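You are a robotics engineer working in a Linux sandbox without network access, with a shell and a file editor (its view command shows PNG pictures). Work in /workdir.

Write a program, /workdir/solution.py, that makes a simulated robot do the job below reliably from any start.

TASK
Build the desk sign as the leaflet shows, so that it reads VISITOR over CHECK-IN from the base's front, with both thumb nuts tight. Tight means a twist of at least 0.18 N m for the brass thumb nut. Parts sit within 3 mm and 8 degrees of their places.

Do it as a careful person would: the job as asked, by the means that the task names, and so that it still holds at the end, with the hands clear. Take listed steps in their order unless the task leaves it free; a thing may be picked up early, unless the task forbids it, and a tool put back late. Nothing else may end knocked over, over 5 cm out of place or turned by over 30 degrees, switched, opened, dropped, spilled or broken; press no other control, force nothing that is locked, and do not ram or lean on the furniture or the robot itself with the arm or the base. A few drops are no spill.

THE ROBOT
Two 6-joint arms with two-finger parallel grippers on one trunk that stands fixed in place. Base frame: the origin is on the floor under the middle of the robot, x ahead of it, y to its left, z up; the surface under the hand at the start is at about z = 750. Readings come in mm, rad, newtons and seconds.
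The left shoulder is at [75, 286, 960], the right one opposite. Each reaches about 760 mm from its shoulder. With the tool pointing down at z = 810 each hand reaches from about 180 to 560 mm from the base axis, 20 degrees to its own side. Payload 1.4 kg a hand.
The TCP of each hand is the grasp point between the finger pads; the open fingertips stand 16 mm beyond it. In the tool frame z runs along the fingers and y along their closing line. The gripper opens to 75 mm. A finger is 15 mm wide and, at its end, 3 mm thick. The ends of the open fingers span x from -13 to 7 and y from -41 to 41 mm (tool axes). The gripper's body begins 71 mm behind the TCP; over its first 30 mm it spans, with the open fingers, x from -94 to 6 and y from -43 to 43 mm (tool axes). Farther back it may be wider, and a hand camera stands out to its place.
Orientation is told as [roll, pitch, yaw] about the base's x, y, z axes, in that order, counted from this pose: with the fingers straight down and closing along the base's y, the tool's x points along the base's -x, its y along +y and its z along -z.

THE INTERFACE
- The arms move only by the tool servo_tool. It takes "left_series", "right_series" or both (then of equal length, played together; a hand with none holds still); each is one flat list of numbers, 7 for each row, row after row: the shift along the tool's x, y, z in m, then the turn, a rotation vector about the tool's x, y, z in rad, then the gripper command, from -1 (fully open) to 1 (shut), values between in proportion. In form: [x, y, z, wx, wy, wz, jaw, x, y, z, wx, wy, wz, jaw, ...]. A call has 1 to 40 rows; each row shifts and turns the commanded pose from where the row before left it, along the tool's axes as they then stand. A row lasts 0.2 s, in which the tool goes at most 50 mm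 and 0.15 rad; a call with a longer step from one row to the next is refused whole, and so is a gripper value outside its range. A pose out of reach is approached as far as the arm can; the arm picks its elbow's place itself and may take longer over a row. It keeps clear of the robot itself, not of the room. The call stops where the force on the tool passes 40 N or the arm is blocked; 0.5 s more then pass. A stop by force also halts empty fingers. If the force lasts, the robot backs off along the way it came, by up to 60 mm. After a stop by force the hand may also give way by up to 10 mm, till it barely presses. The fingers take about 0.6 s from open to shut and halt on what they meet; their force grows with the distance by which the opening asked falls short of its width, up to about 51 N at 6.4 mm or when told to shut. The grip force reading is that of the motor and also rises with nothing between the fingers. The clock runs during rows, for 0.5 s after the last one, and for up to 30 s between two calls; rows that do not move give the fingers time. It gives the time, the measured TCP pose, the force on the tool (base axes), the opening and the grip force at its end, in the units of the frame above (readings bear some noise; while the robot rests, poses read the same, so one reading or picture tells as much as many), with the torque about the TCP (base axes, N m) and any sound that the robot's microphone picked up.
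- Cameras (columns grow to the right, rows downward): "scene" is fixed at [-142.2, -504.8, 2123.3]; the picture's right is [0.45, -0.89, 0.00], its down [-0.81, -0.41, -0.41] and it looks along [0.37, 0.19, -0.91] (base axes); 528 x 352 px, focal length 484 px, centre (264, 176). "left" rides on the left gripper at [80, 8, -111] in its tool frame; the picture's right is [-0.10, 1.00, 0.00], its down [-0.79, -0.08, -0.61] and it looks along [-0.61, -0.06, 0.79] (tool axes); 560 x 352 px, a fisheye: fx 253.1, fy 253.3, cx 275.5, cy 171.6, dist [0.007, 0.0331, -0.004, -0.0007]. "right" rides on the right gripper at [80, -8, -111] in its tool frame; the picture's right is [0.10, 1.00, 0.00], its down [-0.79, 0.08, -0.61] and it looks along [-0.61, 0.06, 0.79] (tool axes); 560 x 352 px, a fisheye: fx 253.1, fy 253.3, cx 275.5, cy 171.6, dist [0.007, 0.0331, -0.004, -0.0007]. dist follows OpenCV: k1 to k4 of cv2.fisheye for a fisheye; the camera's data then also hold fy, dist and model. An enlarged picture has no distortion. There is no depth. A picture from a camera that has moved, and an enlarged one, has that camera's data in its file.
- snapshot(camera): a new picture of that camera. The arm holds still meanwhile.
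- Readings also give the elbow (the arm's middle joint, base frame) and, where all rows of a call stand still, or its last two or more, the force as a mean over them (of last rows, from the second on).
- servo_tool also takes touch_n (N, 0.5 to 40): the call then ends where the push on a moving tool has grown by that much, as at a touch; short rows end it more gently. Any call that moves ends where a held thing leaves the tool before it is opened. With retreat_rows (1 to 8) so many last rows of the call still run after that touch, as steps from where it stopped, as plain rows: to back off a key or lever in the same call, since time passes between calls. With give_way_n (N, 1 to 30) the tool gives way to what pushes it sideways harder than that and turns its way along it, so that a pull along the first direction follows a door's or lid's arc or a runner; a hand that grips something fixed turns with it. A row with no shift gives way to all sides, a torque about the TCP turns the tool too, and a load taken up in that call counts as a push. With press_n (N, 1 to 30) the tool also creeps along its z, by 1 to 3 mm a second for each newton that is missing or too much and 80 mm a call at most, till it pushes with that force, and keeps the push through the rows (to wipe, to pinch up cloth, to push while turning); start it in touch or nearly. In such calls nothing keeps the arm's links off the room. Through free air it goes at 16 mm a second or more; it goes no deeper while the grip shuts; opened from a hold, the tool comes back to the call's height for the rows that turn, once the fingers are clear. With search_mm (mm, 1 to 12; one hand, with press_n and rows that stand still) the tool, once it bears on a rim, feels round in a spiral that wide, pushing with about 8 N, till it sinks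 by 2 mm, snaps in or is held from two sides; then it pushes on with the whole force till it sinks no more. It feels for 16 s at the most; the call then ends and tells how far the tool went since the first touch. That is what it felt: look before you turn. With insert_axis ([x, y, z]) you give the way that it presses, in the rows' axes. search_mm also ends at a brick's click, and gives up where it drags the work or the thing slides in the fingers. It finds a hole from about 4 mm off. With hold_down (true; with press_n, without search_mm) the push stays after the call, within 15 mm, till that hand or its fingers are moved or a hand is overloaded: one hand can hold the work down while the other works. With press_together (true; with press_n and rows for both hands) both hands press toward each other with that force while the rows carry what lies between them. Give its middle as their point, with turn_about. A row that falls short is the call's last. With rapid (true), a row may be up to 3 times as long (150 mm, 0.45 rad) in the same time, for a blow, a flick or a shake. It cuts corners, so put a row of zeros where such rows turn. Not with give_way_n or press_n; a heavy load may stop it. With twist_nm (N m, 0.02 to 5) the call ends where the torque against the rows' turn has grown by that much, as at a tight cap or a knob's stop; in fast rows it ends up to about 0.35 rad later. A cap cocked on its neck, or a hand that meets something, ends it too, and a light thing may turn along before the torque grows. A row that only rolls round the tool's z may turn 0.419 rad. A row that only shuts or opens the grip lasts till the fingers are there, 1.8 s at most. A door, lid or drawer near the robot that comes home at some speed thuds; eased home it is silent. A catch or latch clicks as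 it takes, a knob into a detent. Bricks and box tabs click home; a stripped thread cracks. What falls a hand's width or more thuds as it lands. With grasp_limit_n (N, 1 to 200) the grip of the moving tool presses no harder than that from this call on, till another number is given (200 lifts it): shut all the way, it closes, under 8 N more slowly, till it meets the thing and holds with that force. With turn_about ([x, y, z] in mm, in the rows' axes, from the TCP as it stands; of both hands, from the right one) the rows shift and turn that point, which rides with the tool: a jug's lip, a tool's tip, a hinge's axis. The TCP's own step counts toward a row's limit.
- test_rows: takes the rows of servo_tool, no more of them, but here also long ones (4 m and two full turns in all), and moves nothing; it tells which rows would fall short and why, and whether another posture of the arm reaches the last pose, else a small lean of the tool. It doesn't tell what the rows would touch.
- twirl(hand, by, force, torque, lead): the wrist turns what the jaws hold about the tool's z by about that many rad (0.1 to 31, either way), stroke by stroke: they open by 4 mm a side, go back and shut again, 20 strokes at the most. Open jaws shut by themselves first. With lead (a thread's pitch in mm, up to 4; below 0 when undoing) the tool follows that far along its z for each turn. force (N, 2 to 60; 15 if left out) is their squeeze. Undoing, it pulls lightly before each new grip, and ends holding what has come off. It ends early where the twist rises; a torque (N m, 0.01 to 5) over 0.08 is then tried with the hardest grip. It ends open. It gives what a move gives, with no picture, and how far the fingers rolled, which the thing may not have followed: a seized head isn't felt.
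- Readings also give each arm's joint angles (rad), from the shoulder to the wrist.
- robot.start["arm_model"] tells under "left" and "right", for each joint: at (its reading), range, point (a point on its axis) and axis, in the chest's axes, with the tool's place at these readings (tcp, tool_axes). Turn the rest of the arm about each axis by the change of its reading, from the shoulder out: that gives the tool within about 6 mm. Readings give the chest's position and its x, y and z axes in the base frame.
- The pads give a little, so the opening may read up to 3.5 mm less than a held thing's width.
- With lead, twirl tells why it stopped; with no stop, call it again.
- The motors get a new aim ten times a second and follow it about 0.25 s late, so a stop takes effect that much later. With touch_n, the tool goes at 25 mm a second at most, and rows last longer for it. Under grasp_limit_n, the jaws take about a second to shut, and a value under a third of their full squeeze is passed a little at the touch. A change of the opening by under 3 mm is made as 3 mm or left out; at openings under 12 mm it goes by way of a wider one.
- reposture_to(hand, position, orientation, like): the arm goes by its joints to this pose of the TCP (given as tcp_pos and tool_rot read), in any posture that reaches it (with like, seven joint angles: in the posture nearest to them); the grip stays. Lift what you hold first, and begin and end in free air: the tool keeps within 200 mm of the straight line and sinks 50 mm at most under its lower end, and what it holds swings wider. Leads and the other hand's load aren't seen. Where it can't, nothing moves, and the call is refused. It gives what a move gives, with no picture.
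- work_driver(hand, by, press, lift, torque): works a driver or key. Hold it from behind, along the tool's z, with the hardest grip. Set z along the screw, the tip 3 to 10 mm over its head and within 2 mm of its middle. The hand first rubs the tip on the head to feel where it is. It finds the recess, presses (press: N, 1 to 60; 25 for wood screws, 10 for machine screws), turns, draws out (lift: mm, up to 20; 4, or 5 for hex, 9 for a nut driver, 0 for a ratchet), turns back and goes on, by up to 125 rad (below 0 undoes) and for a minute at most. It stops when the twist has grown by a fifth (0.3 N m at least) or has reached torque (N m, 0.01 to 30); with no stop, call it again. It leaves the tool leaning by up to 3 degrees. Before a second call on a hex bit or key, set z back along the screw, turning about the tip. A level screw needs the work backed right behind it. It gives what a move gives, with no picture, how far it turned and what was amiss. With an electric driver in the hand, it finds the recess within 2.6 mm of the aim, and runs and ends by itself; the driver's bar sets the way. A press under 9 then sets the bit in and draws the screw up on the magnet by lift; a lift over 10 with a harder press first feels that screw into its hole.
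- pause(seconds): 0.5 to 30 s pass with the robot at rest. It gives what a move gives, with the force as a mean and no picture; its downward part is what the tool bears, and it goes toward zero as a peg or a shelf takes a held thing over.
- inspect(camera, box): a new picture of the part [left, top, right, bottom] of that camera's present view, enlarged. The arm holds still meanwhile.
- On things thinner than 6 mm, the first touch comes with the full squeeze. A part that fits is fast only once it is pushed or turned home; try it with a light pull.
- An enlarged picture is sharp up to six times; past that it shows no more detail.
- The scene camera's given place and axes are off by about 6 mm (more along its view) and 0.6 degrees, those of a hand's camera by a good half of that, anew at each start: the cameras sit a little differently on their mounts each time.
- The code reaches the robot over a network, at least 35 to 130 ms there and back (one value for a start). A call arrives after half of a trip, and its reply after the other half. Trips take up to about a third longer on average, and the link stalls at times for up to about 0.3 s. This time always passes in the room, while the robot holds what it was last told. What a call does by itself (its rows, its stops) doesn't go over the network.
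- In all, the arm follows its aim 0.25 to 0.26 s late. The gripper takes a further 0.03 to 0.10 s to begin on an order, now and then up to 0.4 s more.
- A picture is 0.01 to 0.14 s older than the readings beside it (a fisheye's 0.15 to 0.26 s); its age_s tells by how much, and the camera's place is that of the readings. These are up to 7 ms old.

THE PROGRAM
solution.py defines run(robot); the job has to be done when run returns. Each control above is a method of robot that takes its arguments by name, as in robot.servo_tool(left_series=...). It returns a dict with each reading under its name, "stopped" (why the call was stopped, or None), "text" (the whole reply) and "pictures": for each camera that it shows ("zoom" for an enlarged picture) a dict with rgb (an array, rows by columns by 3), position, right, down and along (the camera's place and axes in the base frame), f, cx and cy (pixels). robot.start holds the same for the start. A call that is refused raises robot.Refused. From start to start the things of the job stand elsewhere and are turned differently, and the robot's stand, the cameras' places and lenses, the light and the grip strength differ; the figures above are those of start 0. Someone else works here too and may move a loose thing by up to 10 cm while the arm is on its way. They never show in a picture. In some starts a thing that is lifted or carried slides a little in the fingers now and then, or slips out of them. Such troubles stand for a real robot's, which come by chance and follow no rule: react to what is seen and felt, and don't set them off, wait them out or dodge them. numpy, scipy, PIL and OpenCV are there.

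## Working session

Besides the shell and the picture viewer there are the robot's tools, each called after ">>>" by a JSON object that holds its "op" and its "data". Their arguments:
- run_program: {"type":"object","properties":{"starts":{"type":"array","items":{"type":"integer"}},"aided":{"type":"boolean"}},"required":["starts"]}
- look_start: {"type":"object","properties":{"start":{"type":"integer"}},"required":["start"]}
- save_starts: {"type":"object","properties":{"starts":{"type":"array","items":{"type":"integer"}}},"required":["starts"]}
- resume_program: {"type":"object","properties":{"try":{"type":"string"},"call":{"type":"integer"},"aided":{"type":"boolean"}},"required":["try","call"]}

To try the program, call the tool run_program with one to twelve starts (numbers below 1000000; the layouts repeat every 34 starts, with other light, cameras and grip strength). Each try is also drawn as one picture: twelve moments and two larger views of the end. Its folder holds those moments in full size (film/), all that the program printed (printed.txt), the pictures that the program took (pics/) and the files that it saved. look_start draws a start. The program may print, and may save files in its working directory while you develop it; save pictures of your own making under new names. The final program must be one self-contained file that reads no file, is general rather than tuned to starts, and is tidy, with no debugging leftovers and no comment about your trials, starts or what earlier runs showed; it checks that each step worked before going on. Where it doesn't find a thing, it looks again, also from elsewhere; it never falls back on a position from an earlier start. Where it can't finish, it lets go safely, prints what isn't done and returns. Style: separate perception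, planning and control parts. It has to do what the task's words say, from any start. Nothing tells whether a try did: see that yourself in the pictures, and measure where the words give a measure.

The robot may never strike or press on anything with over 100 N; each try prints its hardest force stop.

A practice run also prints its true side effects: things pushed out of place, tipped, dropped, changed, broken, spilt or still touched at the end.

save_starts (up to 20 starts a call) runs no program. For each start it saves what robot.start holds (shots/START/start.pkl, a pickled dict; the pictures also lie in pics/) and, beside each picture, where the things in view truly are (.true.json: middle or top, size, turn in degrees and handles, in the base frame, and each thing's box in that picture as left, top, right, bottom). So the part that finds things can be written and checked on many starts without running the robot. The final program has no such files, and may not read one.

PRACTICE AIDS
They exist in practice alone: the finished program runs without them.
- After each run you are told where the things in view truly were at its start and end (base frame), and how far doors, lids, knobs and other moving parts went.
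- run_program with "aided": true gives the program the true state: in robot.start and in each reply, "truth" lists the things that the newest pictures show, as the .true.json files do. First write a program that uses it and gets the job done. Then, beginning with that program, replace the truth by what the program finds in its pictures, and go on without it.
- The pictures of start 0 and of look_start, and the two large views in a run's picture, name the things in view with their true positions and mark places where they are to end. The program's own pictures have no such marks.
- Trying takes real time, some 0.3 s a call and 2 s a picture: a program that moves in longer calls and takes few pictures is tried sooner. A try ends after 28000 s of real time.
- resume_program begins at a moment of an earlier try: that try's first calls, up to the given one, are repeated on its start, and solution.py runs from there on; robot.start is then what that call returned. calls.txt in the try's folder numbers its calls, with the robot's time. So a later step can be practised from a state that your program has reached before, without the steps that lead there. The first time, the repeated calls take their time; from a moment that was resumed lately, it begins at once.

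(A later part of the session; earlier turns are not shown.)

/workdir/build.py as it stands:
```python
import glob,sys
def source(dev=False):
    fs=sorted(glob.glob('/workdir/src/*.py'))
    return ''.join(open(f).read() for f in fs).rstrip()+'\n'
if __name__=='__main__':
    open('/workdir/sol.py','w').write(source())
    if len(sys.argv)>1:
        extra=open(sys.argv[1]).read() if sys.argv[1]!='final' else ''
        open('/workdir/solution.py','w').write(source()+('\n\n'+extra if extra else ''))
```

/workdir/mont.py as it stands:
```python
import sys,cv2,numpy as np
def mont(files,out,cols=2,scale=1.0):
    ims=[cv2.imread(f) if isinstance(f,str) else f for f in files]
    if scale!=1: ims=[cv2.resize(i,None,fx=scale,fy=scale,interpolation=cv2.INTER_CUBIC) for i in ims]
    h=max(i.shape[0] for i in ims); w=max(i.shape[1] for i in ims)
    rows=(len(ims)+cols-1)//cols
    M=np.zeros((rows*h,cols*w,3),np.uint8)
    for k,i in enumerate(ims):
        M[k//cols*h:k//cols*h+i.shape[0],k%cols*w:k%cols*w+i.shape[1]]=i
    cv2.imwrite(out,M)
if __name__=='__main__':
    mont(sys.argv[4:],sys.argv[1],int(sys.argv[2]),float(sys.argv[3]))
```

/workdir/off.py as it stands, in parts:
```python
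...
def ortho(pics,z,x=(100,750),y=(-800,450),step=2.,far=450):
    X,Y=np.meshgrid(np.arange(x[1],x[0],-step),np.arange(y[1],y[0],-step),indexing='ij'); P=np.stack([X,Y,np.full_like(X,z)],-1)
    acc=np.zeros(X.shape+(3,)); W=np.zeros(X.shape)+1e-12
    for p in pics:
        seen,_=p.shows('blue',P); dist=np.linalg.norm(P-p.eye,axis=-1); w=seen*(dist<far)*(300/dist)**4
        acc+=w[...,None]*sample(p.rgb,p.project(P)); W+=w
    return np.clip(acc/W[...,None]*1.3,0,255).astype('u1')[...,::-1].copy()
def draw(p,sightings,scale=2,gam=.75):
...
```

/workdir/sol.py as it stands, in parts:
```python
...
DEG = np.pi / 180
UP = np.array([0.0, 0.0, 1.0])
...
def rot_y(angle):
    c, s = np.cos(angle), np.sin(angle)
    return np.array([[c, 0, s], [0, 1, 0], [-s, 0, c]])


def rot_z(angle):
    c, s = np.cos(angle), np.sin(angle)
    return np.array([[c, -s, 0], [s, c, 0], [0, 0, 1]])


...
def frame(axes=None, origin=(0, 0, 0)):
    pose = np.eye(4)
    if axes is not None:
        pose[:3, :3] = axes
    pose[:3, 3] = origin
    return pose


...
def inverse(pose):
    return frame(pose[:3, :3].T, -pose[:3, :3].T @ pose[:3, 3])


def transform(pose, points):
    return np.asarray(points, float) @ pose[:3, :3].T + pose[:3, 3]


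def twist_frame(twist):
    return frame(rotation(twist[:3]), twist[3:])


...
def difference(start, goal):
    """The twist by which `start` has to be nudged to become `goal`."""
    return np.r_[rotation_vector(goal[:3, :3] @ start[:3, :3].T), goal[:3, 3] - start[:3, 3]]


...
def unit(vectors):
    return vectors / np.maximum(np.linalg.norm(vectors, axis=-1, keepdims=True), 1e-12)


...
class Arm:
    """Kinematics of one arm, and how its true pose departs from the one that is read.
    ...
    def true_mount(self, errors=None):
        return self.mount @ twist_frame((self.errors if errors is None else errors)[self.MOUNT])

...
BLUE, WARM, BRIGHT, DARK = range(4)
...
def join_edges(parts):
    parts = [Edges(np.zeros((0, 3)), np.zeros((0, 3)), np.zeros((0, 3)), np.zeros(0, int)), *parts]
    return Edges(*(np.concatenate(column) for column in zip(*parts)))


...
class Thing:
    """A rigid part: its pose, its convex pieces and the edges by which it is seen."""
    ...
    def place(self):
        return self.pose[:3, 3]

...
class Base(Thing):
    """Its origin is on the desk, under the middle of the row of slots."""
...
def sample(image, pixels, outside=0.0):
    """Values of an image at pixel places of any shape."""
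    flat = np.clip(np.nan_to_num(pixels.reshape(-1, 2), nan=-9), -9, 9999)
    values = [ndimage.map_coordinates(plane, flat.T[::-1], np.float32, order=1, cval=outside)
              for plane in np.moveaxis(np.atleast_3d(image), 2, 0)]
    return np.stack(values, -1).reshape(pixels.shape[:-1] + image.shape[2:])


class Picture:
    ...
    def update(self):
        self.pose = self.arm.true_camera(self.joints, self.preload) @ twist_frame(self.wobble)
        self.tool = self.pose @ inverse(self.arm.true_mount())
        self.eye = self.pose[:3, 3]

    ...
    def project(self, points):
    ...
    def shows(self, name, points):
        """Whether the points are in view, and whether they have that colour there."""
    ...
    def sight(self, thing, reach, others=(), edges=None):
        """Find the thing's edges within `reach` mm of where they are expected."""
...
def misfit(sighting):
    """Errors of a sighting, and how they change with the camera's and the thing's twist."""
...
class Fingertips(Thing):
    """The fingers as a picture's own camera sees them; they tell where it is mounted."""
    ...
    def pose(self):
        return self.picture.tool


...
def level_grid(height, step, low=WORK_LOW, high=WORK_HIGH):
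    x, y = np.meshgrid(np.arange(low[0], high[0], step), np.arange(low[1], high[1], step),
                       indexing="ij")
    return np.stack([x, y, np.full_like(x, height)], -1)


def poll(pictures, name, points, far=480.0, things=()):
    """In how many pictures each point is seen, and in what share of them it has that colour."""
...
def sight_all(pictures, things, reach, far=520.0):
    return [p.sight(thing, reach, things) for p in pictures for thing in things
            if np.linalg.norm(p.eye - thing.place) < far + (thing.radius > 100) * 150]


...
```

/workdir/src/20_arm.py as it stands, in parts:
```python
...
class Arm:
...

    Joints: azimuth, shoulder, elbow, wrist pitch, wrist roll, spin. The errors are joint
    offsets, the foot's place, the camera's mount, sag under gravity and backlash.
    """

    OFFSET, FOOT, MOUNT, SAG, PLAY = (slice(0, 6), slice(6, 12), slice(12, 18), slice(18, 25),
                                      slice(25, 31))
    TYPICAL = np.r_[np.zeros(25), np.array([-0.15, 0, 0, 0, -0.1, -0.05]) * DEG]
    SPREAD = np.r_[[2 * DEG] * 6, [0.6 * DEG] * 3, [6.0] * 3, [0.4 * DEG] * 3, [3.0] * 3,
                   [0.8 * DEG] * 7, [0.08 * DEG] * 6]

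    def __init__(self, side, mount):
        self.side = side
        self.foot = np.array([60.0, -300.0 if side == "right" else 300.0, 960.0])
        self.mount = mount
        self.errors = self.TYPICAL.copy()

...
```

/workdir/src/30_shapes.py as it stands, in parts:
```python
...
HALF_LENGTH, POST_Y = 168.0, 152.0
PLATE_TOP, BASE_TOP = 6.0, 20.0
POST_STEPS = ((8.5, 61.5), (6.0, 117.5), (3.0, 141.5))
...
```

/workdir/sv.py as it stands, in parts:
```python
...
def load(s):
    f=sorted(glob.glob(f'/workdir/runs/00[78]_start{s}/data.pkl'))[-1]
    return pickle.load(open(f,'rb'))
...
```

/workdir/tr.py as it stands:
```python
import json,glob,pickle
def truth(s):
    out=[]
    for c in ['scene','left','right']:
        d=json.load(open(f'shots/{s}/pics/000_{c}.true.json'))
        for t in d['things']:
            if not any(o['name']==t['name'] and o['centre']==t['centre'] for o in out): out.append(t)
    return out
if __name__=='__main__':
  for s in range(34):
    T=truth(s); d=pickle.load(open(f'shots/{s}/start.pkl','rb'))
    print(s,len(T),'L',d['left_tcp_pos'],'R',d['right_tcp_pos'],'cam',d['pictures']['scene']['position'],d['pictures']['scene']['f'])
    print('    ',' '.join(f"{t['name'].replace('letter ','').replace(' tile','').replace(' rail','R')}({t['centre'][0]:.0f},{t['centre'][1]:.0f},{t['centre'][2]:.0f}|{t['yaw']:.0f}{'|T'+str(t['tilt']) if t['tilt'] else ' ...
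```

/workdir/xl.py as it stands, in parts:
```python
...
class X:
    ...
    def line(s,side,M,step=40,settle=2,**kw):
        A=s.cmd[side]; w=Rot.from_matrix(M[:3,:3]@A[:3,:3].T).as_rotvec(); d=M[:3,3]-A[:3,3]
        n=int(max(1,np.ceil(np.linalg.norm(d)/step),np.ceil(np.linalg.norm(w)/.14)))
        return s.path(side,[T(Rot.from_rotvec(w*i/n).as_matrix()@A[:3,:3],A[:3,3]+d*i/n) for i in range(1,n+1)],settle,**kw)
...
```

View /workdir/v/a.png

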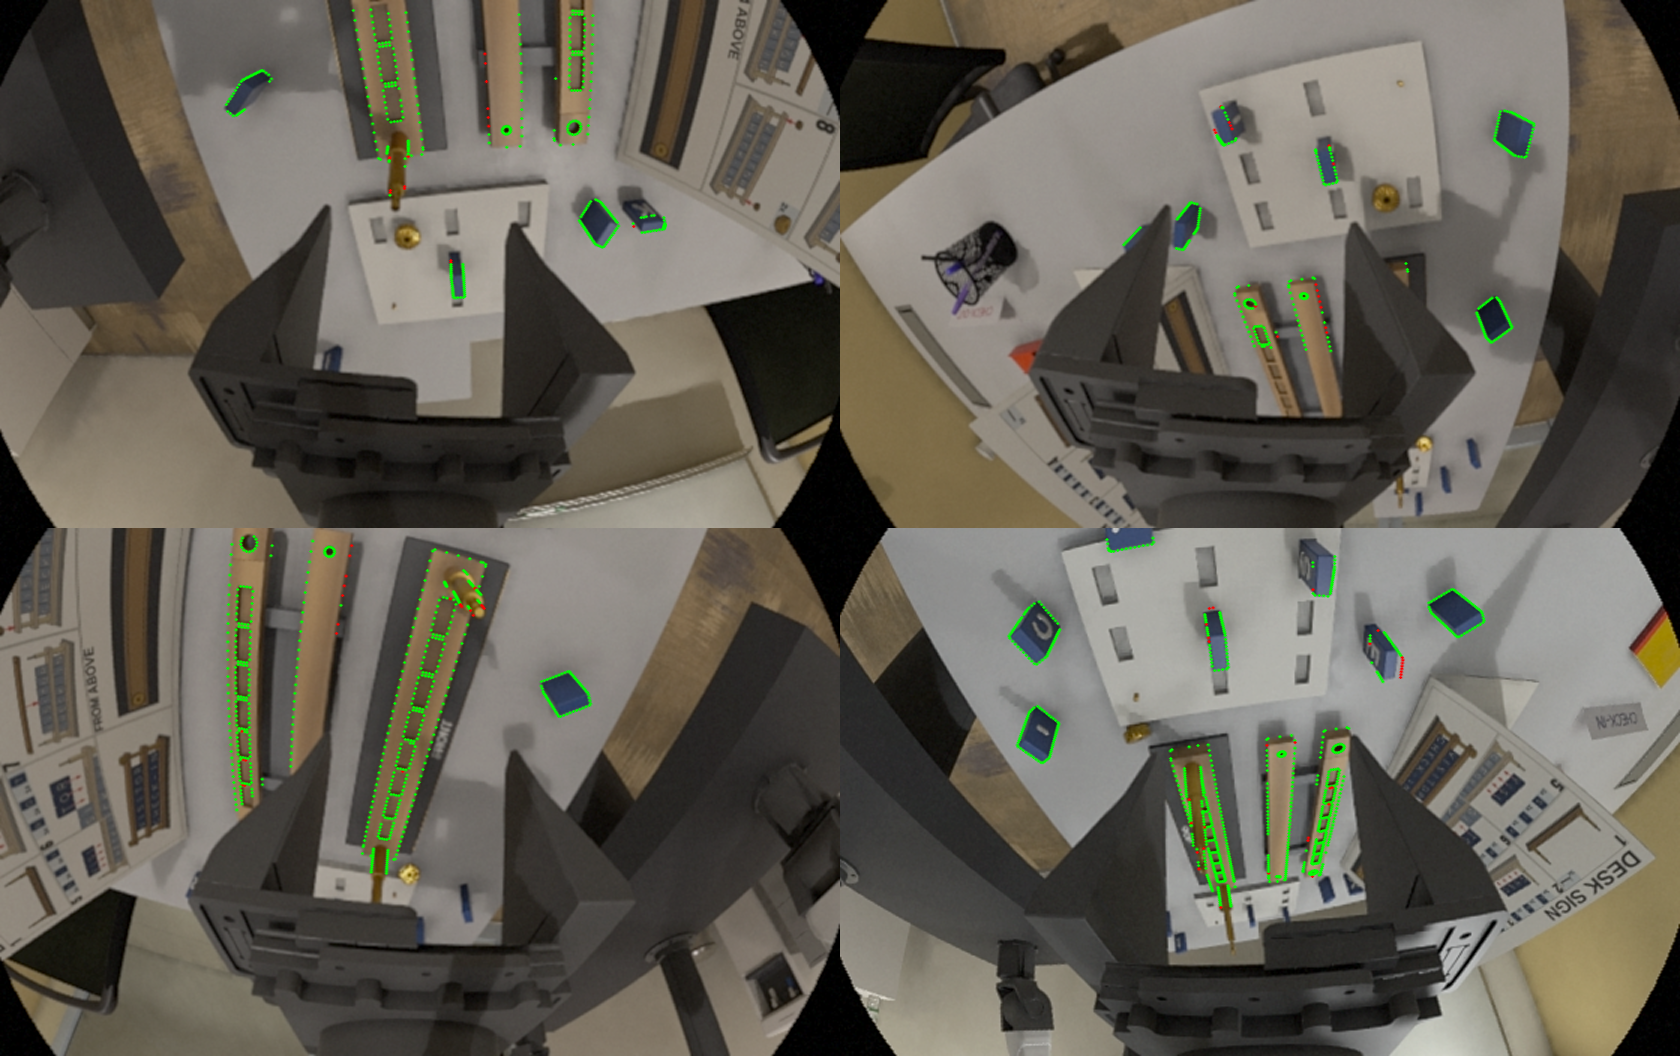

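```bash
cd /workdir && sed -i 's/; D\[:,2\]=0$/; D[:,2]=0\n            if not len(D): continue/' tcal.py && sed -i 's/\[0.4 \* DEG\] \* 3, \[3.0\] \* 3,/[0.3 * DEG] * 3, 2.5, 2.5, 5.0,/' src/20_arm.py && sed -i 's/PLATE_TOP, BASE_TOP = 6.0, 20.0/PLATE_TOP, BASE_TOP = 8.0, 22.0/; s/POST_STEPS = .*/POST_STEPS = ((8.5, 63.5), (6.0, 119.5), (3.0, 143.5))/' src/30_shapes.py && python build.py; export NB=1; time (python tcal.py $(seq 0 2 22) > /tmp/a.txt & python tcal.py $(seq 1 2 22) > /tmp/b.txt; wait); cat /tmp/b.txt | cut -c1-120
cat > geo.py <<'EOF'
from off import *
# residual offsets of model features, pooled over starts
def basis(th,P):
    x,y,z=P.T; sx,sy=np.sign(x),np.sign(y); o=np.zeros(len(P)); B={}
    def add(n,m,dx=0,dy=0,dz=0): B[n]=np.c_[m*(dx+o),m*(dy+o),m*(dz+o)]
    if isinstance(th,Tile):
        add('tile_x',abs(x)>5.7,sx); add('tile_y',abs(y)>14.7,0,sy); add('tile_top',z>23.7,0,0,1); add('tile_bot',z<-23.7,0,0,1); return B
    n='base' if isinstance(th,Base) else 'slot' if th.slotted else 'top'
    w=20 if n=='base' else 14; top=BASE_TOP if n=='base' else th.height
    box=(abs(abs(x)-w)<.01)|(abs(abs(y)-168)<.01); post=~box&(abs(y)>140); rim=~box&~post
    add(n+'_w',box&(abs(abs(x)-w)<.01),sx); add(n+'_l',box&(abs(abs(y)-168)<.01),0,sy); add(n+'_top',box&(abs(z-top)<.01),0,0,1); add(n+'_bot',box&(z<(PLATE_TOP if n=='base' else 0)+.01),0,0,1)
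    if n!='top':
        k=8 if n=='base' else 7; mid=(np.round(y/34+(k-1)/2)-(k-1)/2)*34
        add(n+'_rimx',rim&(abs(abs(x)-6.6)<.01),sx); add(n+'_rimy',rim&(abs(abs(y-mid)-15.6)<.01),0,np.sign(y-mid)); add(n+'_pitch',rim,0,mid/34); add(n+'_rimz',rim,0,0,1)
    r=np.hypot(x,y-sy*152)+1e-9; add(n+'_posty',post,0,sy)
    if n=='base':
        for i,(R,_) in enumerate(POST_STEPS): add(f'post_r{i}',post&(abs(r-R)<.01),x/r,(y-sy*152)/r)
    else: add(n+'_hole',post,x/r,(y-sy*152)/r); add(n+'_holez',post,0,0,1)
    return B
def estimate(sets):
    rows=[]
    for S in sets:
        for s in S:
            if not len(s.points): continue
            e,_,J=misfit(s); m=J[:,3:]@s.thing.pose[:3,:3]
            rows.append((e,{k:(m*b).sum(1) for k,b in basis(s.thing,s.points).items()}))
    names=sorted({k for _,d in rows for k in d}); e=np.concatenate([r[0] for r in rows]); A=np.concatenate([np.stack([d.get(k,0*e_) for k in names],1) for e_,d in rows]); x=np.zeros(len(names))
    for _ in range(8):
        w=1/(1+((e+A@x)/1.5)**2); x=-np.linalg.solve(A.T*w@A+np.eye(len(x)),A.T*w@e)
    print({k:round(v,2) for k,v in zip(names,x)},'med',np.median(abs(e)),np.median(abs(e+A@x)))
if __name__=='__main__':
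    sets=[]
    for s in range(0,23,3):
        arms,pics,zoom,base,rails,tiles=pickle.load(open(f'/tmp/true{s}.pkl','rb'))
        sets.append(sight_all(pics['left']+pics['right'],[base]+rails+tiles,2.5))
    estimate(sets)
EOF
python geo.py
```

```text
1 0.82 0.88 [ 409.78 -200.46  749.83] [763.9, 763.9] [-0.5 -1.  -0.6 -0.8  0.9 -2.9] [ 1.9 -0.3 -0.3 -0.  -0.2  0.1]
3 0.86 0.89 [ 409.82 -200.3   749.95] [763.9, 764.0] [-0.6  1.5  1.   0.   1.1 -0.4] [ 0.1  0.4 -0.1  0.8 -0.5 -0.5]
5 0.86 0.87 [ 359.95 -150.48  749.74] [763.9, 763.8] [ 1.  -0.7 -0.7  0.4  1.2 -1.3] [ 1.3 -0.7 -0.5 -0.3  0.9  1. ]
7 0.83 0.86 [ 409.67 -250.55  749.99] [764.0, 763.8] [-0.4 -0.3 -0.3  0.1  1.5 -0.9] [ 1.3 -0.1 -0.7  1.8  1.   0.4]
9 0.87 0.79 [ 309.72 -200.86  751.62] [765.1, 765.4] [-0.   0.4 -0.4  0.7  1.5 -1.3] [-0.2 -0.3 -0.5  1.1  0.4 -0.1]
11 0.83 0.83 [ 359.82 -100.26  749.86] [763.7, 763.9] [-0.3 -0.1  0.  -0.6  0.4 -1.7] [-0.6 -1.3 -1.1  0.1 -0.4 -0.1]
13 0.88 0.87 [ 359.31 -150.26  750.08] [764.6, 764.2] [ 1.1  0.4  0.6 -0.1  1.  -1.5] [ 0.3  0.1  0.3 -0.6 -1.4 -0.1]
15 0.8 0.82 [ 309.84 -150.05  750.46] [765.1, 765.0] [-0.2  1.1  0.4  1.1  0.8 -0.1] [-0.2 -1.2 -1.1  0.1 -1.5  0.2]
17 0.84 0.81 [ 359.72 -149.72  750.96] [764.8, 765.0] [ 2.7 -0.7 -0.3  0.2 -0.3 -0.5] [ 0.5 -0.6 -0.7  0.1 -1.1  0.9]
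19 0.8 0.81 [ 309.83 -150.26  750.03] [764.2, 764.1] [-0.   0.2 -0.4  0.8 -0.1 -1.4] [ 0.7 -0.6 -0.4  0.4  0.2  0.5]
21 0.84 0.82 [ 359.74 -250.47  750.73] [764.8, 764.8] [-0.5 -0.5 -0.8  0.1  1.6 -1.4] [ 0.1  0.2  0.1  0.6 -0.2 -0.2]
{'base_bot': -1.79, 'base_l': -0.32, 'base_pitch': 0.04, 'base_posty': -0.02, 'base_rimx': 0.11, 'base_rimy': -0.45, 'base_rimz': 0.18, 'base_top': 0.51, 'base_w': -0.04, 'post_r0': -0.35, 'post_r1': -0.29, 'post_r2': -0.06, 'slot_bot': 0.19, 'slot_hole': -0.72, 'slot_holez': -0.08, 'slot_l': -0.22, 'slot_pitch': 0.06, 'slot_posty': 0.02, 'slot_rimx': -0.12, 'slot_rimy': -0.67, 'slot_rimz': 0.05, 'slot_top': 0.13, 'slot_w': -0.21, 'tile_bot': 0.51, 'tile_top': 0.04, 'tile_x': -0.17, 'tile_y': -0.27, 'top_bot': -0.1, 'top_hole': -0.53, 'top_holez': -0.09, 'top_l': -0.17, 'top_posty': 0.09, 'top_top': 0.29, 'top_w': -0.23} med 0.6069743486205681 0.48354691891260027
real	1m30.022s
user	2m36.301s
sys	0m3.172s
```

```bash
cd /workdir && sed -i 's/PLATE_TOP, BASE_TOP = 8.0, 22.0/PLATE_TOP, BASE_TOP = 6.0, 22.0/' src/30_shapes.py && cat > t2.py <<'EOF'
from off import *
y,z=np.meshgrid(np.arange(-70,70,.125),np.arange(24,-66,-.125)); P=np.stack([np.full_like(y,7),y,z],-1)
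ims=[]
for side in ('right','left'):
    acc=[]
    for s in range(23):
        arms,pics,zoom,base,rails,tiles=pickle.load(open(f'/tmp/true{s}.pkl','rb'))
        p=pics[side][0]; top=np.percentile([q.rgb for q in pics[side]],85,axis=0)
        acc.append(sample(top,p.project(transform(p.tool,P))).mean(-1))
    im=cv2.cvtColor(np.clip(np.median(acc,0)*1.8,0,255).astype('u1'),cv2.COLOR_GRAY2BGR)
    for k in range(-60,70,10): cv2.line(im,((k+70)*8,0),((k+70)*8,720),(0,0,255),1); cv2.putText(im,str(k),((k+70)*8,12),0,.4,(0,0,255))
    for k in range(20,-70,-10): cv2.line(im,(0,(24-k)*8),(1120,(24-k)*8),(0,0,255),1); cv2.putText(im,str(k),(0,(24-k)*8),0,.4,(0,0,255))
    ims.append(im)
mont(ims,'v/a.png',1,.85)
EOF
python t2.py
```

```text
(no output)
```

View /workdir/v/a.png

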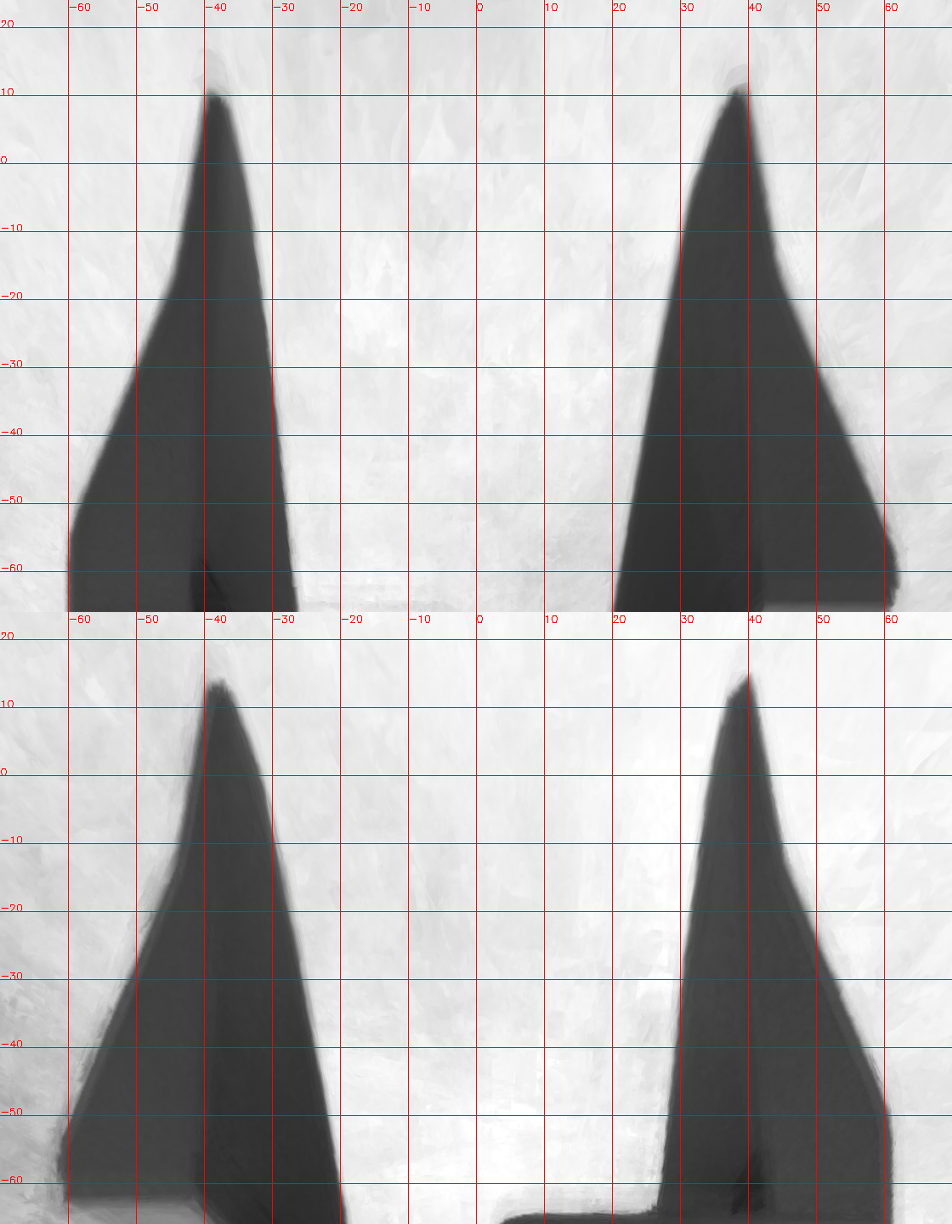

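```bash
cd /workdir && cat > fing.py <<'EOF'
from off import *
import copy
from scipy.optimize import least_squares
def model(q):
    parts=[]
    for s in (-1,1):
        y=lambda t:s*(37.5+t)
        parts+=[line_edge((q[0],y(q[1]),12),(7,y(q[2]),-8),(0,-s,0),DARK,2,0),
                line_edge((7,y(q[3]),-18),(7,y(q[4]),-44),(0,-s,0),DARK,2.5,0),
                line_edge((q[5],y(0),6),(q[6],y(0),-18),(0,s,0),DARK,2,0),
                line_edge((q[7],y(1),16),(q[7],y(1.8),16),(0,0,-1),DARK,.25,0)]
    return join_edges(parts)
q0=np.array([5,3,6,8.5,20,-16,-38,4.])
D=[]
for s in range(23):
    arms,pics,zoom,base,rails,tiles=pickle.load(open(f'/tmp/true{s}.pkl','rb'))
    for side in arms:
        p=copy.copy(pics[side][0]); p.rgb=np.percentile([q.rgb for q in pics[side]],85,axis=0).astype('u1'); p.masks={}
        D.append([p,arms[side].true_mount(),arms[side].errors[Arm.MOUNT].copy()])
del arms,pics
q=q0.copy()
for it,reach in enumerate((6,3,1.5,1.5)):
    E=model(q); obs=[]
    for p,Mb,e in D:
        p.arm.errors[Arm.MOUNT]=e; p.update(); sg=p.sight(Fingertips(p),reach,edges=E) if 0 else None
        f=Thing(p.tool); sg=p.sight(f,reach,edges=E)
        idx=[np.abs(E.points-x).sum(1).argmin() for x in sg.points]; obs.append((idx,sg.normals))
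    def res(x):
        E=model(x[:8]).points if len(model(x[:8]).points)==N else None; out=[(x[:8]-q0)/3]
        for k,((p,Mb,_),(idx,nm)) in enumerate(zip(D,obs)):
            e=x[8+6*k:14+6*k]; M=p.arm.mount@twist_frame(e); L=transform(inverse(M),E[idx]); d=difference(Mb,M)
            out+=[(unit(L)*nm).sum(1),e/Arm.SPREAD[Arm.MOUNT],d[[0,1,3,4]]/[.15*DEG,.15*DEG,.6,1.]]
        return np.concatenate(out)
    # keep the sample count fixed
    import sol
    def le(a,b,inw,cue,step,trim,_o=sol.line_edge): 
        L=np.linalg.norm(np.subtract(b,a)); n=3 if step<1 else 10
        return _o(a,b,inw,cue,L/(n+.5),0)
    if it==0 and not globals().get('P'):
        line_edge=le; P=1; E=model(q); obs=[]
        for p,Mb,e in D:
            sg=p.sight(Thing(p.tool),reach,edges=E); obs.append(([np.abs(E.points-x).sum(1).argmin() for x in sg.points],sg.normals))
    N=len(E.points); x0=np.r_[q,np.concatenate([d[2] for d in D])]
    from scipy.sparse import lil_matrix
    Sp=lil_matrix((len(res(x0)),len(x0))); Sp[:,:8]=1; r=8
    for k,(idx,_) in enumerate(obs): Sp[r:r+len(idx)+10,8+6*k:14+6*k]=1; r+=len(idx)+10
    so=least_squares(res,x0,jac_sparsity=Sp,loss='soft_l1',x_scale=np.r_[[1]*8,np.tile(Arm.SPREAD[Arm.MOUNT],46)],max_nfev=25)
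    q=so.x[:8]
    for k,d in enumerate(D): d[2]=so.x[8+6*k:14+6*k]
    X=np.array([d[2] for d in D])/[DEG,DEG,DEG,1,1,1]
    print(q,np.median(abs(so.fun)),np.mean([len(o[0]) for o in obs]),N,'\n  R',X[::2].mean(0),X[::2].std(0),'\n  L',X[1::2].mean(0),X[1::2].std(0))
dd=np.array([difference(d[1],d[0].arm.mount@twist_frame(d[2])) for d in D])/[DEG,DEG,DEG,1,1,1]; print(dd[::2].mean(0),dd[::2].std(0),dd[1::2].mean(0),dd[1::2].std(0))
ims=[]
for k in (2,3):
    p=D[k][0]; p.arm.errors[Arm.MOUNT]=D[k][2]; p.update(); ims.append(draw(p,[p.sight(Thing(p.tool),1.5,edges=model(q))],3)[330:800,450:1300])
mont(ims,'v/a.png',2,1)
EOF
python fing.py
```

```text
[  6.94   2.48   6.17   9.19  20.07 -14.01 -29.1    5.63] 0.21490021233078238 64.65217391304348 66 
  R [ 0.03 -0.01  0.07  0.13  0.2  -1.37] [0.21 0.21 0.17 1.62 1.67 3.81] 
  L [ 0.05 -0.1  -0.04 -0.1  -0.33  1.25] [0.2  0.15 0.18 1.84 2.38 4.14]
[  6.89   2.68   6.16   9.32  20.2  -14.17 -30.18   5.89] 0.16530435142212913 66.0 66 
  R [ 0.05  0.01  0.05  0.06 -0.01 -1.16] [0.22 0.21 0.17 1.67 1.69 3.83] 
  L [ 0.04 -0.11 -0.02 -0.07 -0.48  1.32] [0.2  0.14 0.2  1.9  2.4  4.18]
[  6.92   2.65   6.15   9.3   20.18 -14.23 -30.18   5.88] 0.160237310319431 66.0 66 
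  R [ 0.05  0.    0.06  0.08  0.   -1.16] [0.22 0.21 0.17 1.66 1.69 3.82] 
  L [ 0.04 -0.1  -0.03 -0.09 -0.47  1.32] [0.2  0.14 0.2  1.9  2.4  4.17]
[  6.92   2.65   6.14   9.29  20.18 -14.23 -30.18   5.88] 0.160498161585803 66.0 66 
  R [ 0.05  0.    0.06  0.08  0.01 -1.16] [0.22 0.21 0.17 1.66 1.69 3.83] 
  L [ 0.04 -0.1  -0.02 -0.09 -0.47  1.32] [0.2  0.14 0.2  1.9  2.39 4.17]
[-0.07 -0.01  0.07 -0.1  -0.02  3.33] [0.05 0.05 0.15 0.5  0.42 2.08] [-0.03 -0.02  0.06 -0.67 -0.44  0.93] [0.04 0.06 0.17 1.05 0.61 2.1 ]
```

View /workdir/v/a.png

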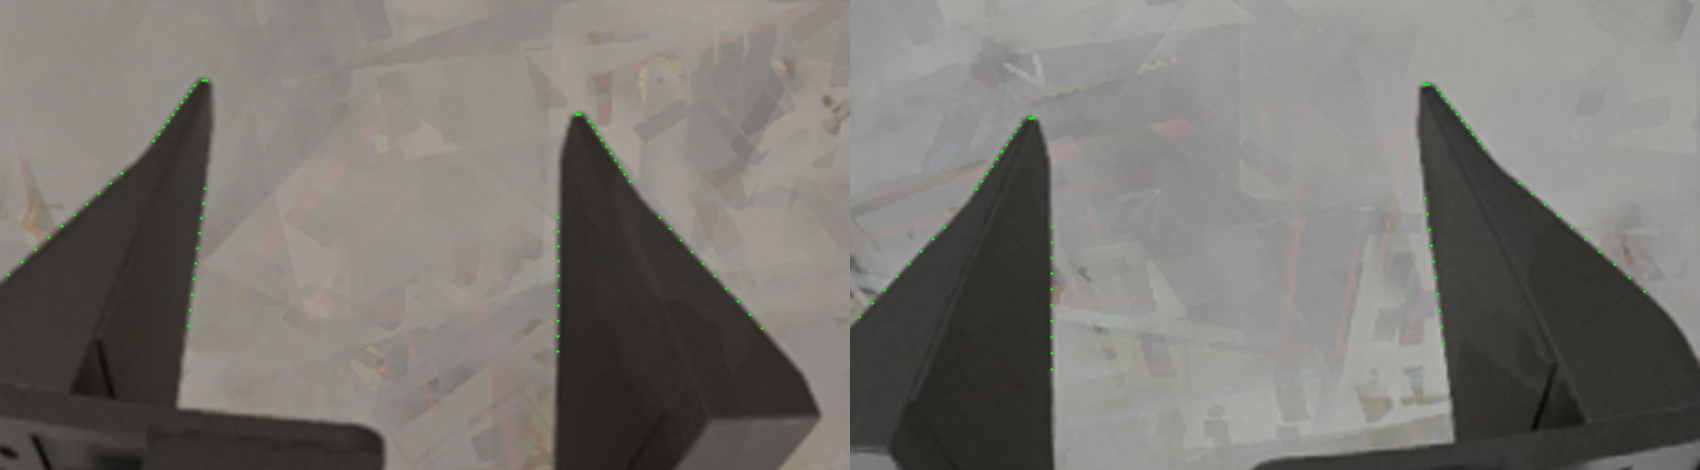

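```bash
cd /workdir && cat > t2.py <<'EOF'
from off import *
ims=[]
for s in (0,3,4,9,17,18):
    arms,pics,zoom,base,rails,tiles=pickle.load(open(f'/tmp/true{s}.pkl','rb'))
    o=ortho(pics['left']+pics['right'],761,x=(50,950),y=(-850,600),step=2,far=800)
    for k in range(100,950,100): cv2.putText(o,str(k),(0,(950-k)//2),0,.35,(0,0,255))
    for k in range(-800,600,100): cv2.putText(o,str(k),((600-k)//2,10),0,.35,(0,0,255))
    ims.append(o)
mont(ims,'v/a.png',2,1)
EOF
python t2.py
```

```text
(no output)
```

View /workdir/v/a.png

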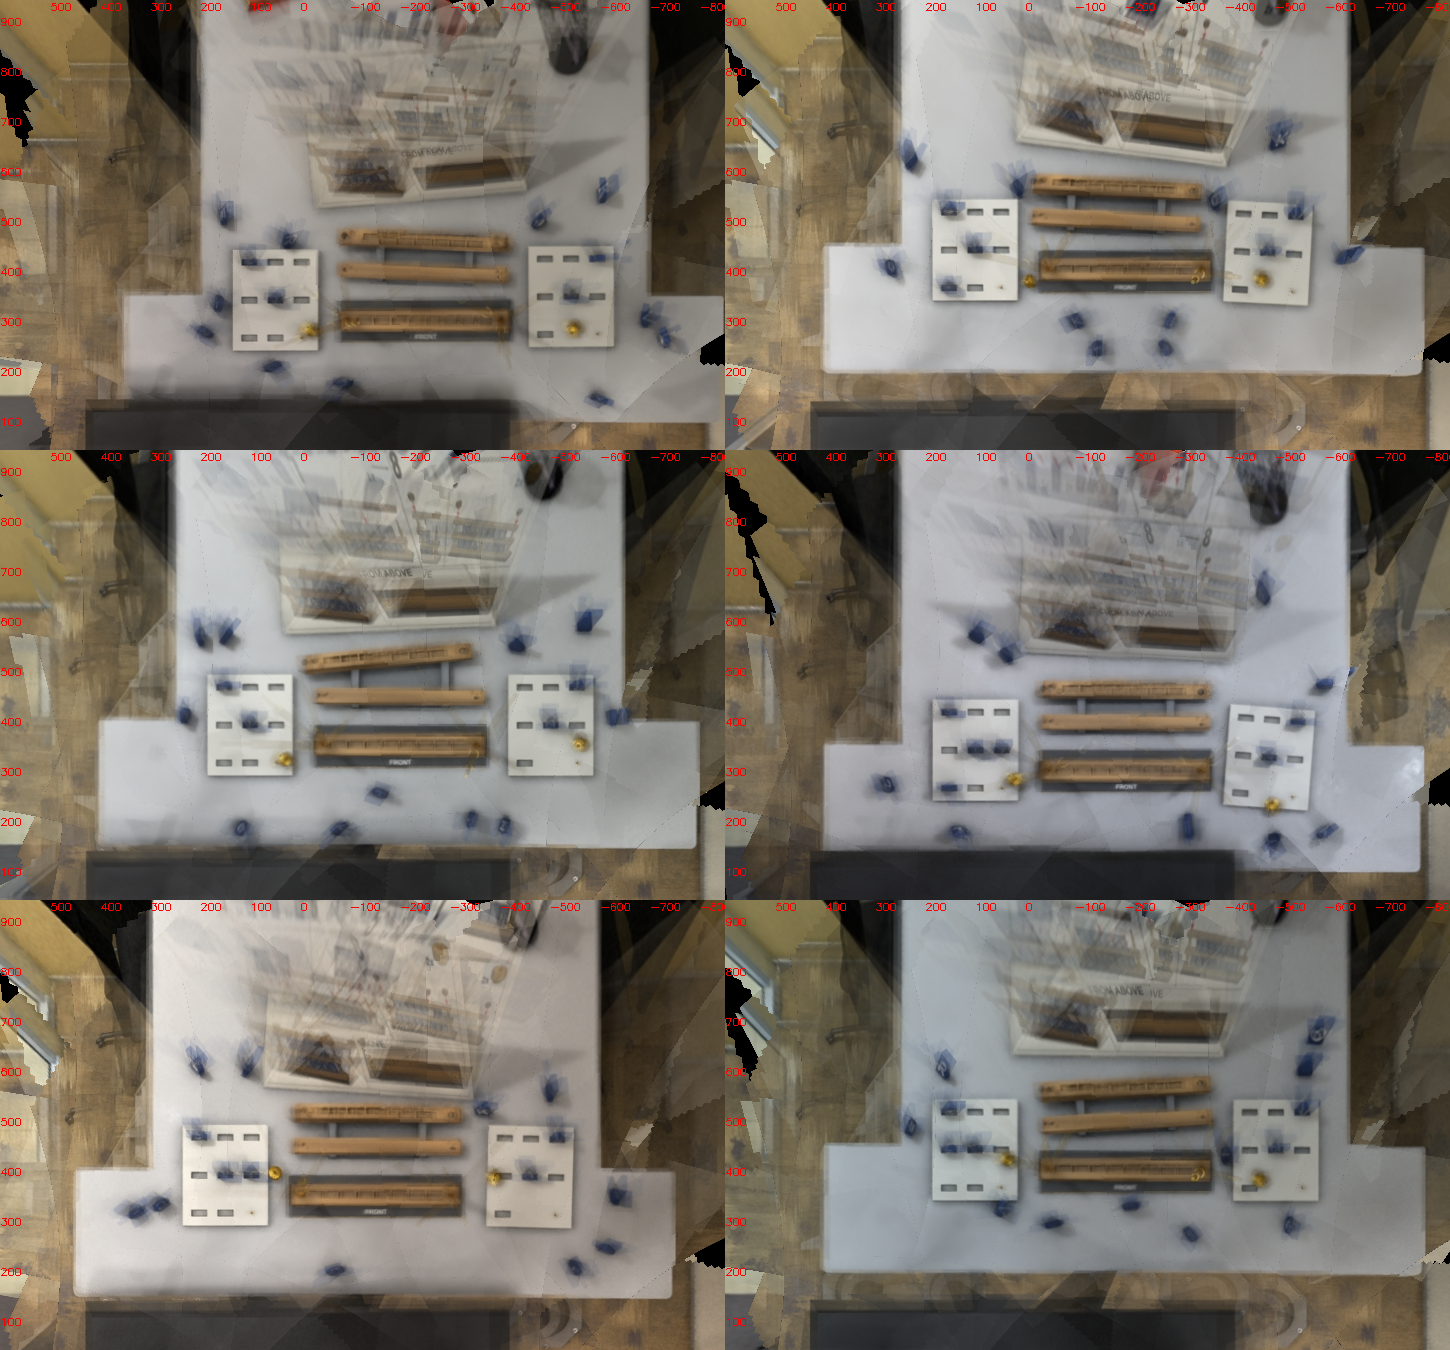

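```bash
cd /workdir && cat > t2.py <<'EOF'
from off import *
ims=[]
for s in range(23):
    arms,pics,zoom,base,rails,tiles=pickle.load(open(f'/tmp/true{s}.pkl','rb')); allp=pics['left']+pics['right']
    g=level_grid(765,3.); v,sh=poll(allp,'brass',g); m=(v>=3)&(sh>.55)
    for post in Base.posts: m&=np.linalg.norm((g-transform(base.pose,(*post,0)))[...,:2],axis=-1)>14
    lab,n=ndimage.label(m); C=[g[lab==k].mean(0) for k in range(1,n+1) if (lab==k).sum()>12]
    print(s,[(c-base.place)[:2].round().tolist() for c in C],end='; ')
    for c in C[:2]:
        P=[p for p in allp if p.shows('brass',c[None])[1][0]]; P.sort(key=lambda p:np.linalg.norm(p.eye-c))
        ob=[p for p in P if (p.eye-c)[2]/np.linalg.norm(p.eye-c)<.85][:1]; row=[]
        for p in [P[0]]+(ob or [P[-1]]):
            w=unit(c-p.eye); r=unit(np.cross(w,UP)); d=np.cross(w,r); a,b=np.meshgrid(np.linspace(-26,26,104),np.linspace(-26,26,104))
            row.append(np.clip(sample(p.rgb,p.project(c+a[...,None]*r+b[...,None]*d))*1.3,0,255).astype('u1')[...,::-1])
        im=np.hstack(row).copy(); cv2.putText(im,str(s),(2,12),0,.45,(0,0,255)); ims.append(im)
mont(ims,'v/a.png',8,1)
EOF
python t2.py
```

```text
0 [[-21.0, 229.0], [-17.0, -297.0]]; 1 [[-46.0, 203.0], [-6.0, -251.0]]; 2 [[-21.0, -343.0], [-19.0, 220.0]]; 3 [[-23.0, 191.0], [-19.0, -272.0]]; 4 [[-29.0, 229.0], [5.0, -360.0]]; 5 [[20.0, -250.0], [27.0, 236.0]]; 6 [[-20.0, 266.0], [-18.0, -312.0]]; 7 [[-28.0, -301.0], [0.0, 231.0]]; 8 [[-31.0, 217.0], [-15.0, -319.0]]; 9 [[-71.0, -293.0], [-18.0, 223.0]]; 10 [[-44.0, 239.0], [2.0, -221.0]]; 11 [[-46.0, -280.0], [-34.0, 249.0]]; 12 [[-51.0, 269.0], [-12.0, -305.0]]; 13 [[-34.0, 250.0], [-11.0, -360.0]]; 14 [[16.0, -256.0], [29.0, 239.0]]; 15 [[-30.0, 223.0], [-2.0, -298.0]]; 16 [[-51.0, 203.0], [-36.0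, -176.0]]; 17 [[37.0, -238.0], [44.0, 201.0]]; 18 [[-18.0, -267.0], [22.0, 235.0]]; 19 [[-33.0, -337.0], [-32.0, 224.0]]; 20 [[-6.0, 191.0], [16.0, -253.0]]; 21 [[-35.0, 249.0], [9.0, -204.0]]; 22 [[-8.0, 229.0], [-7.0, -301.0]]; 
```

View /workdir/v/a.png

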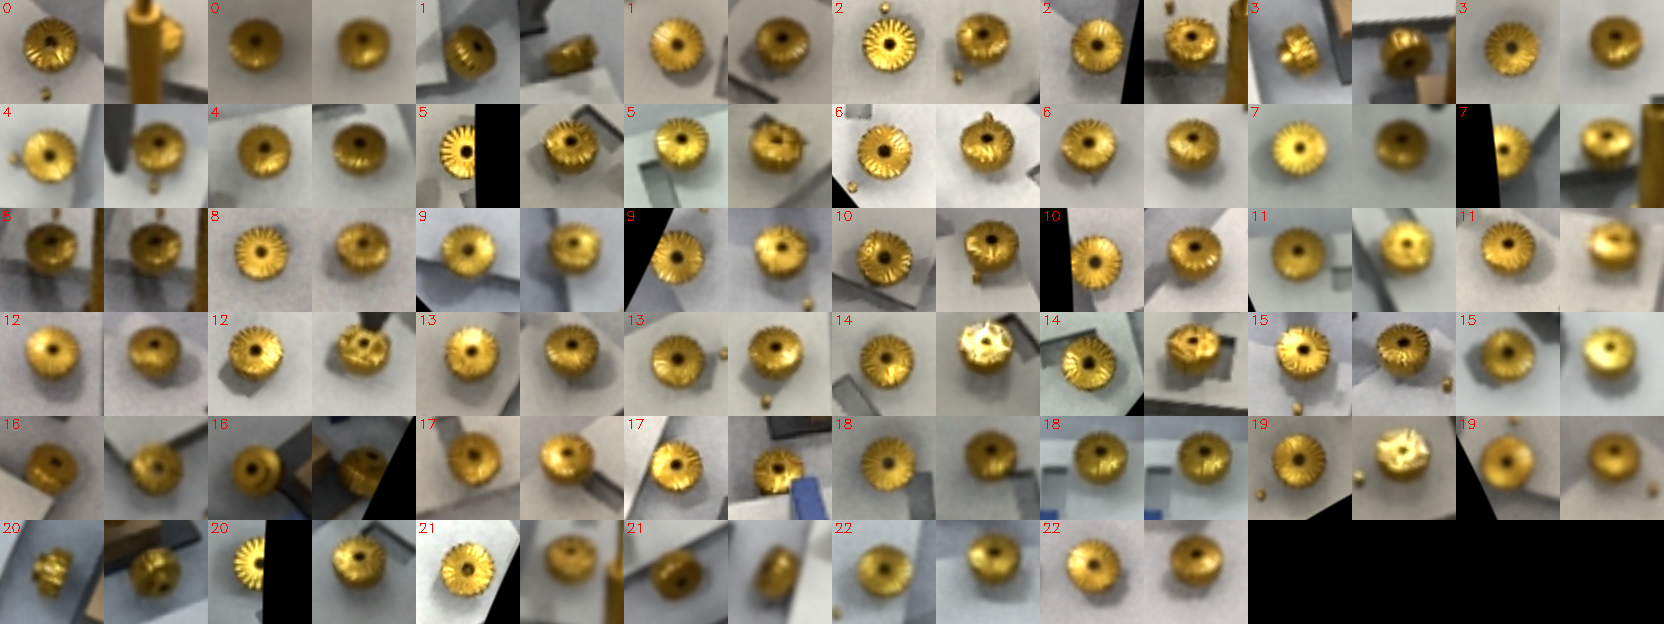

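```bash
cd /workdir && cat > t2.py <<'EOF'
from off import *
d=pickle.load(open('/workdir/runs/006_start12/data.pkl','rb'))
ims=[(255*(d['pics'][i]['rgb'][...,::-1]/255.)**.7).astype('u1') for i in (1,2,3)]
# tray mosaics
for s,c in ((4,(395,108)),(4,(395,-495))):
    arms,pics,zoom,base,rails,tiles=pickle.load(open(f'/tmp/true{s}.pkl','rb'))
    x0,y0=round(base.place[0],-1)+35,round(base.place[1],-1)+(300 if c[1]>0 else -300)
    o=ortho(pics['left']+pics['right'],761,x=(x0-120,x0+120),y=(y0-110,y0+110),step=.5,far=420)
    for k in range(-100,120,20): cv2.putText(o,str(k),(0,(120-k)*2),0,.35,(0,0,255)); cv2.line(o,(25,(120-k)*2),(440,(120-k)*2),(0,0,255),1); cv2.putText(o,str(k),((110-k)*2,10),0,.35,(0,0,255)); cv2.line(o,((110-k)*2,12),((110-k)*2,480),(0,0,255),1)
    ims.append(o)
# leaflet on a guessed plane
allp=pics['left']+pics['right']
from scipy.optimize import minimize
def plane(q,step=1.):
    M=frame(rot_z(q[1]*DEG)@rot_y(q[2]*DEG),(q[0],-165,750)); v,u=np.meshgrid(np.arange(340,-30,-step),np.arange(250,-250,-step),indexing='ij'); return transform(M,np.stack([0*u,u,v],-1))
def stack(P): 
    return np.ma.stack([np.ma.array(np.log(sample(p.rgb,p.project(P)).mean(-1)+6),mask=~p.shows('open',P)[0]|(np.linalg.norm(P-p.eye,axis=-1)>600)) for p in allp])
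def cost(q):
    A=stack(plane(q,4)[12:80,15:110]); A=A-A.mean((1,2))[:,None,None]; return np.ma.abs(A-np.ma.median(A,0)).mean()
r=min((minimize(cost,[x,2,l],method='Nelder-Mead',options=dict(initial_simplex=np.array([x,2,l])+np.r_[[[0,0,0]],np.diag([8,2,4])],maxfev=70)) for x in (585,600) for l in (22,32)),key=lambda r:r.fun); print(r.x,r.fun,base.place)
P=plane(r.x); A=[np.ma.array(sample(p.rgb,p.project(P)),mask=np.repeat((~p.shows('open',P)[0]|(np.linalg.norm(P-p.eye,axis=-1)>600))[...,None],3,-1)) for p in allp]
o=np.clip(np.ma.median(np.ma.stack(A),0).filled(0)*1.4,0,255).astype('u1')[...,::-1].copy()
for k in range(0,340,50): cv2.putText(o,str(k),(0,340-k),0,.35,(0,0,255))
for k in range(-200,250,50): cv2.putText(o,'|'+str(k),(250-k,365),0,.35,(0,0,255))
ims.append(o)
mont(ims,'v/a.png',3,1)
EOF
python t2.py
```

```text
[589.28   1.89  29.82] 0.07180557404134083 [ 359.69 -199.92  750.44]
```

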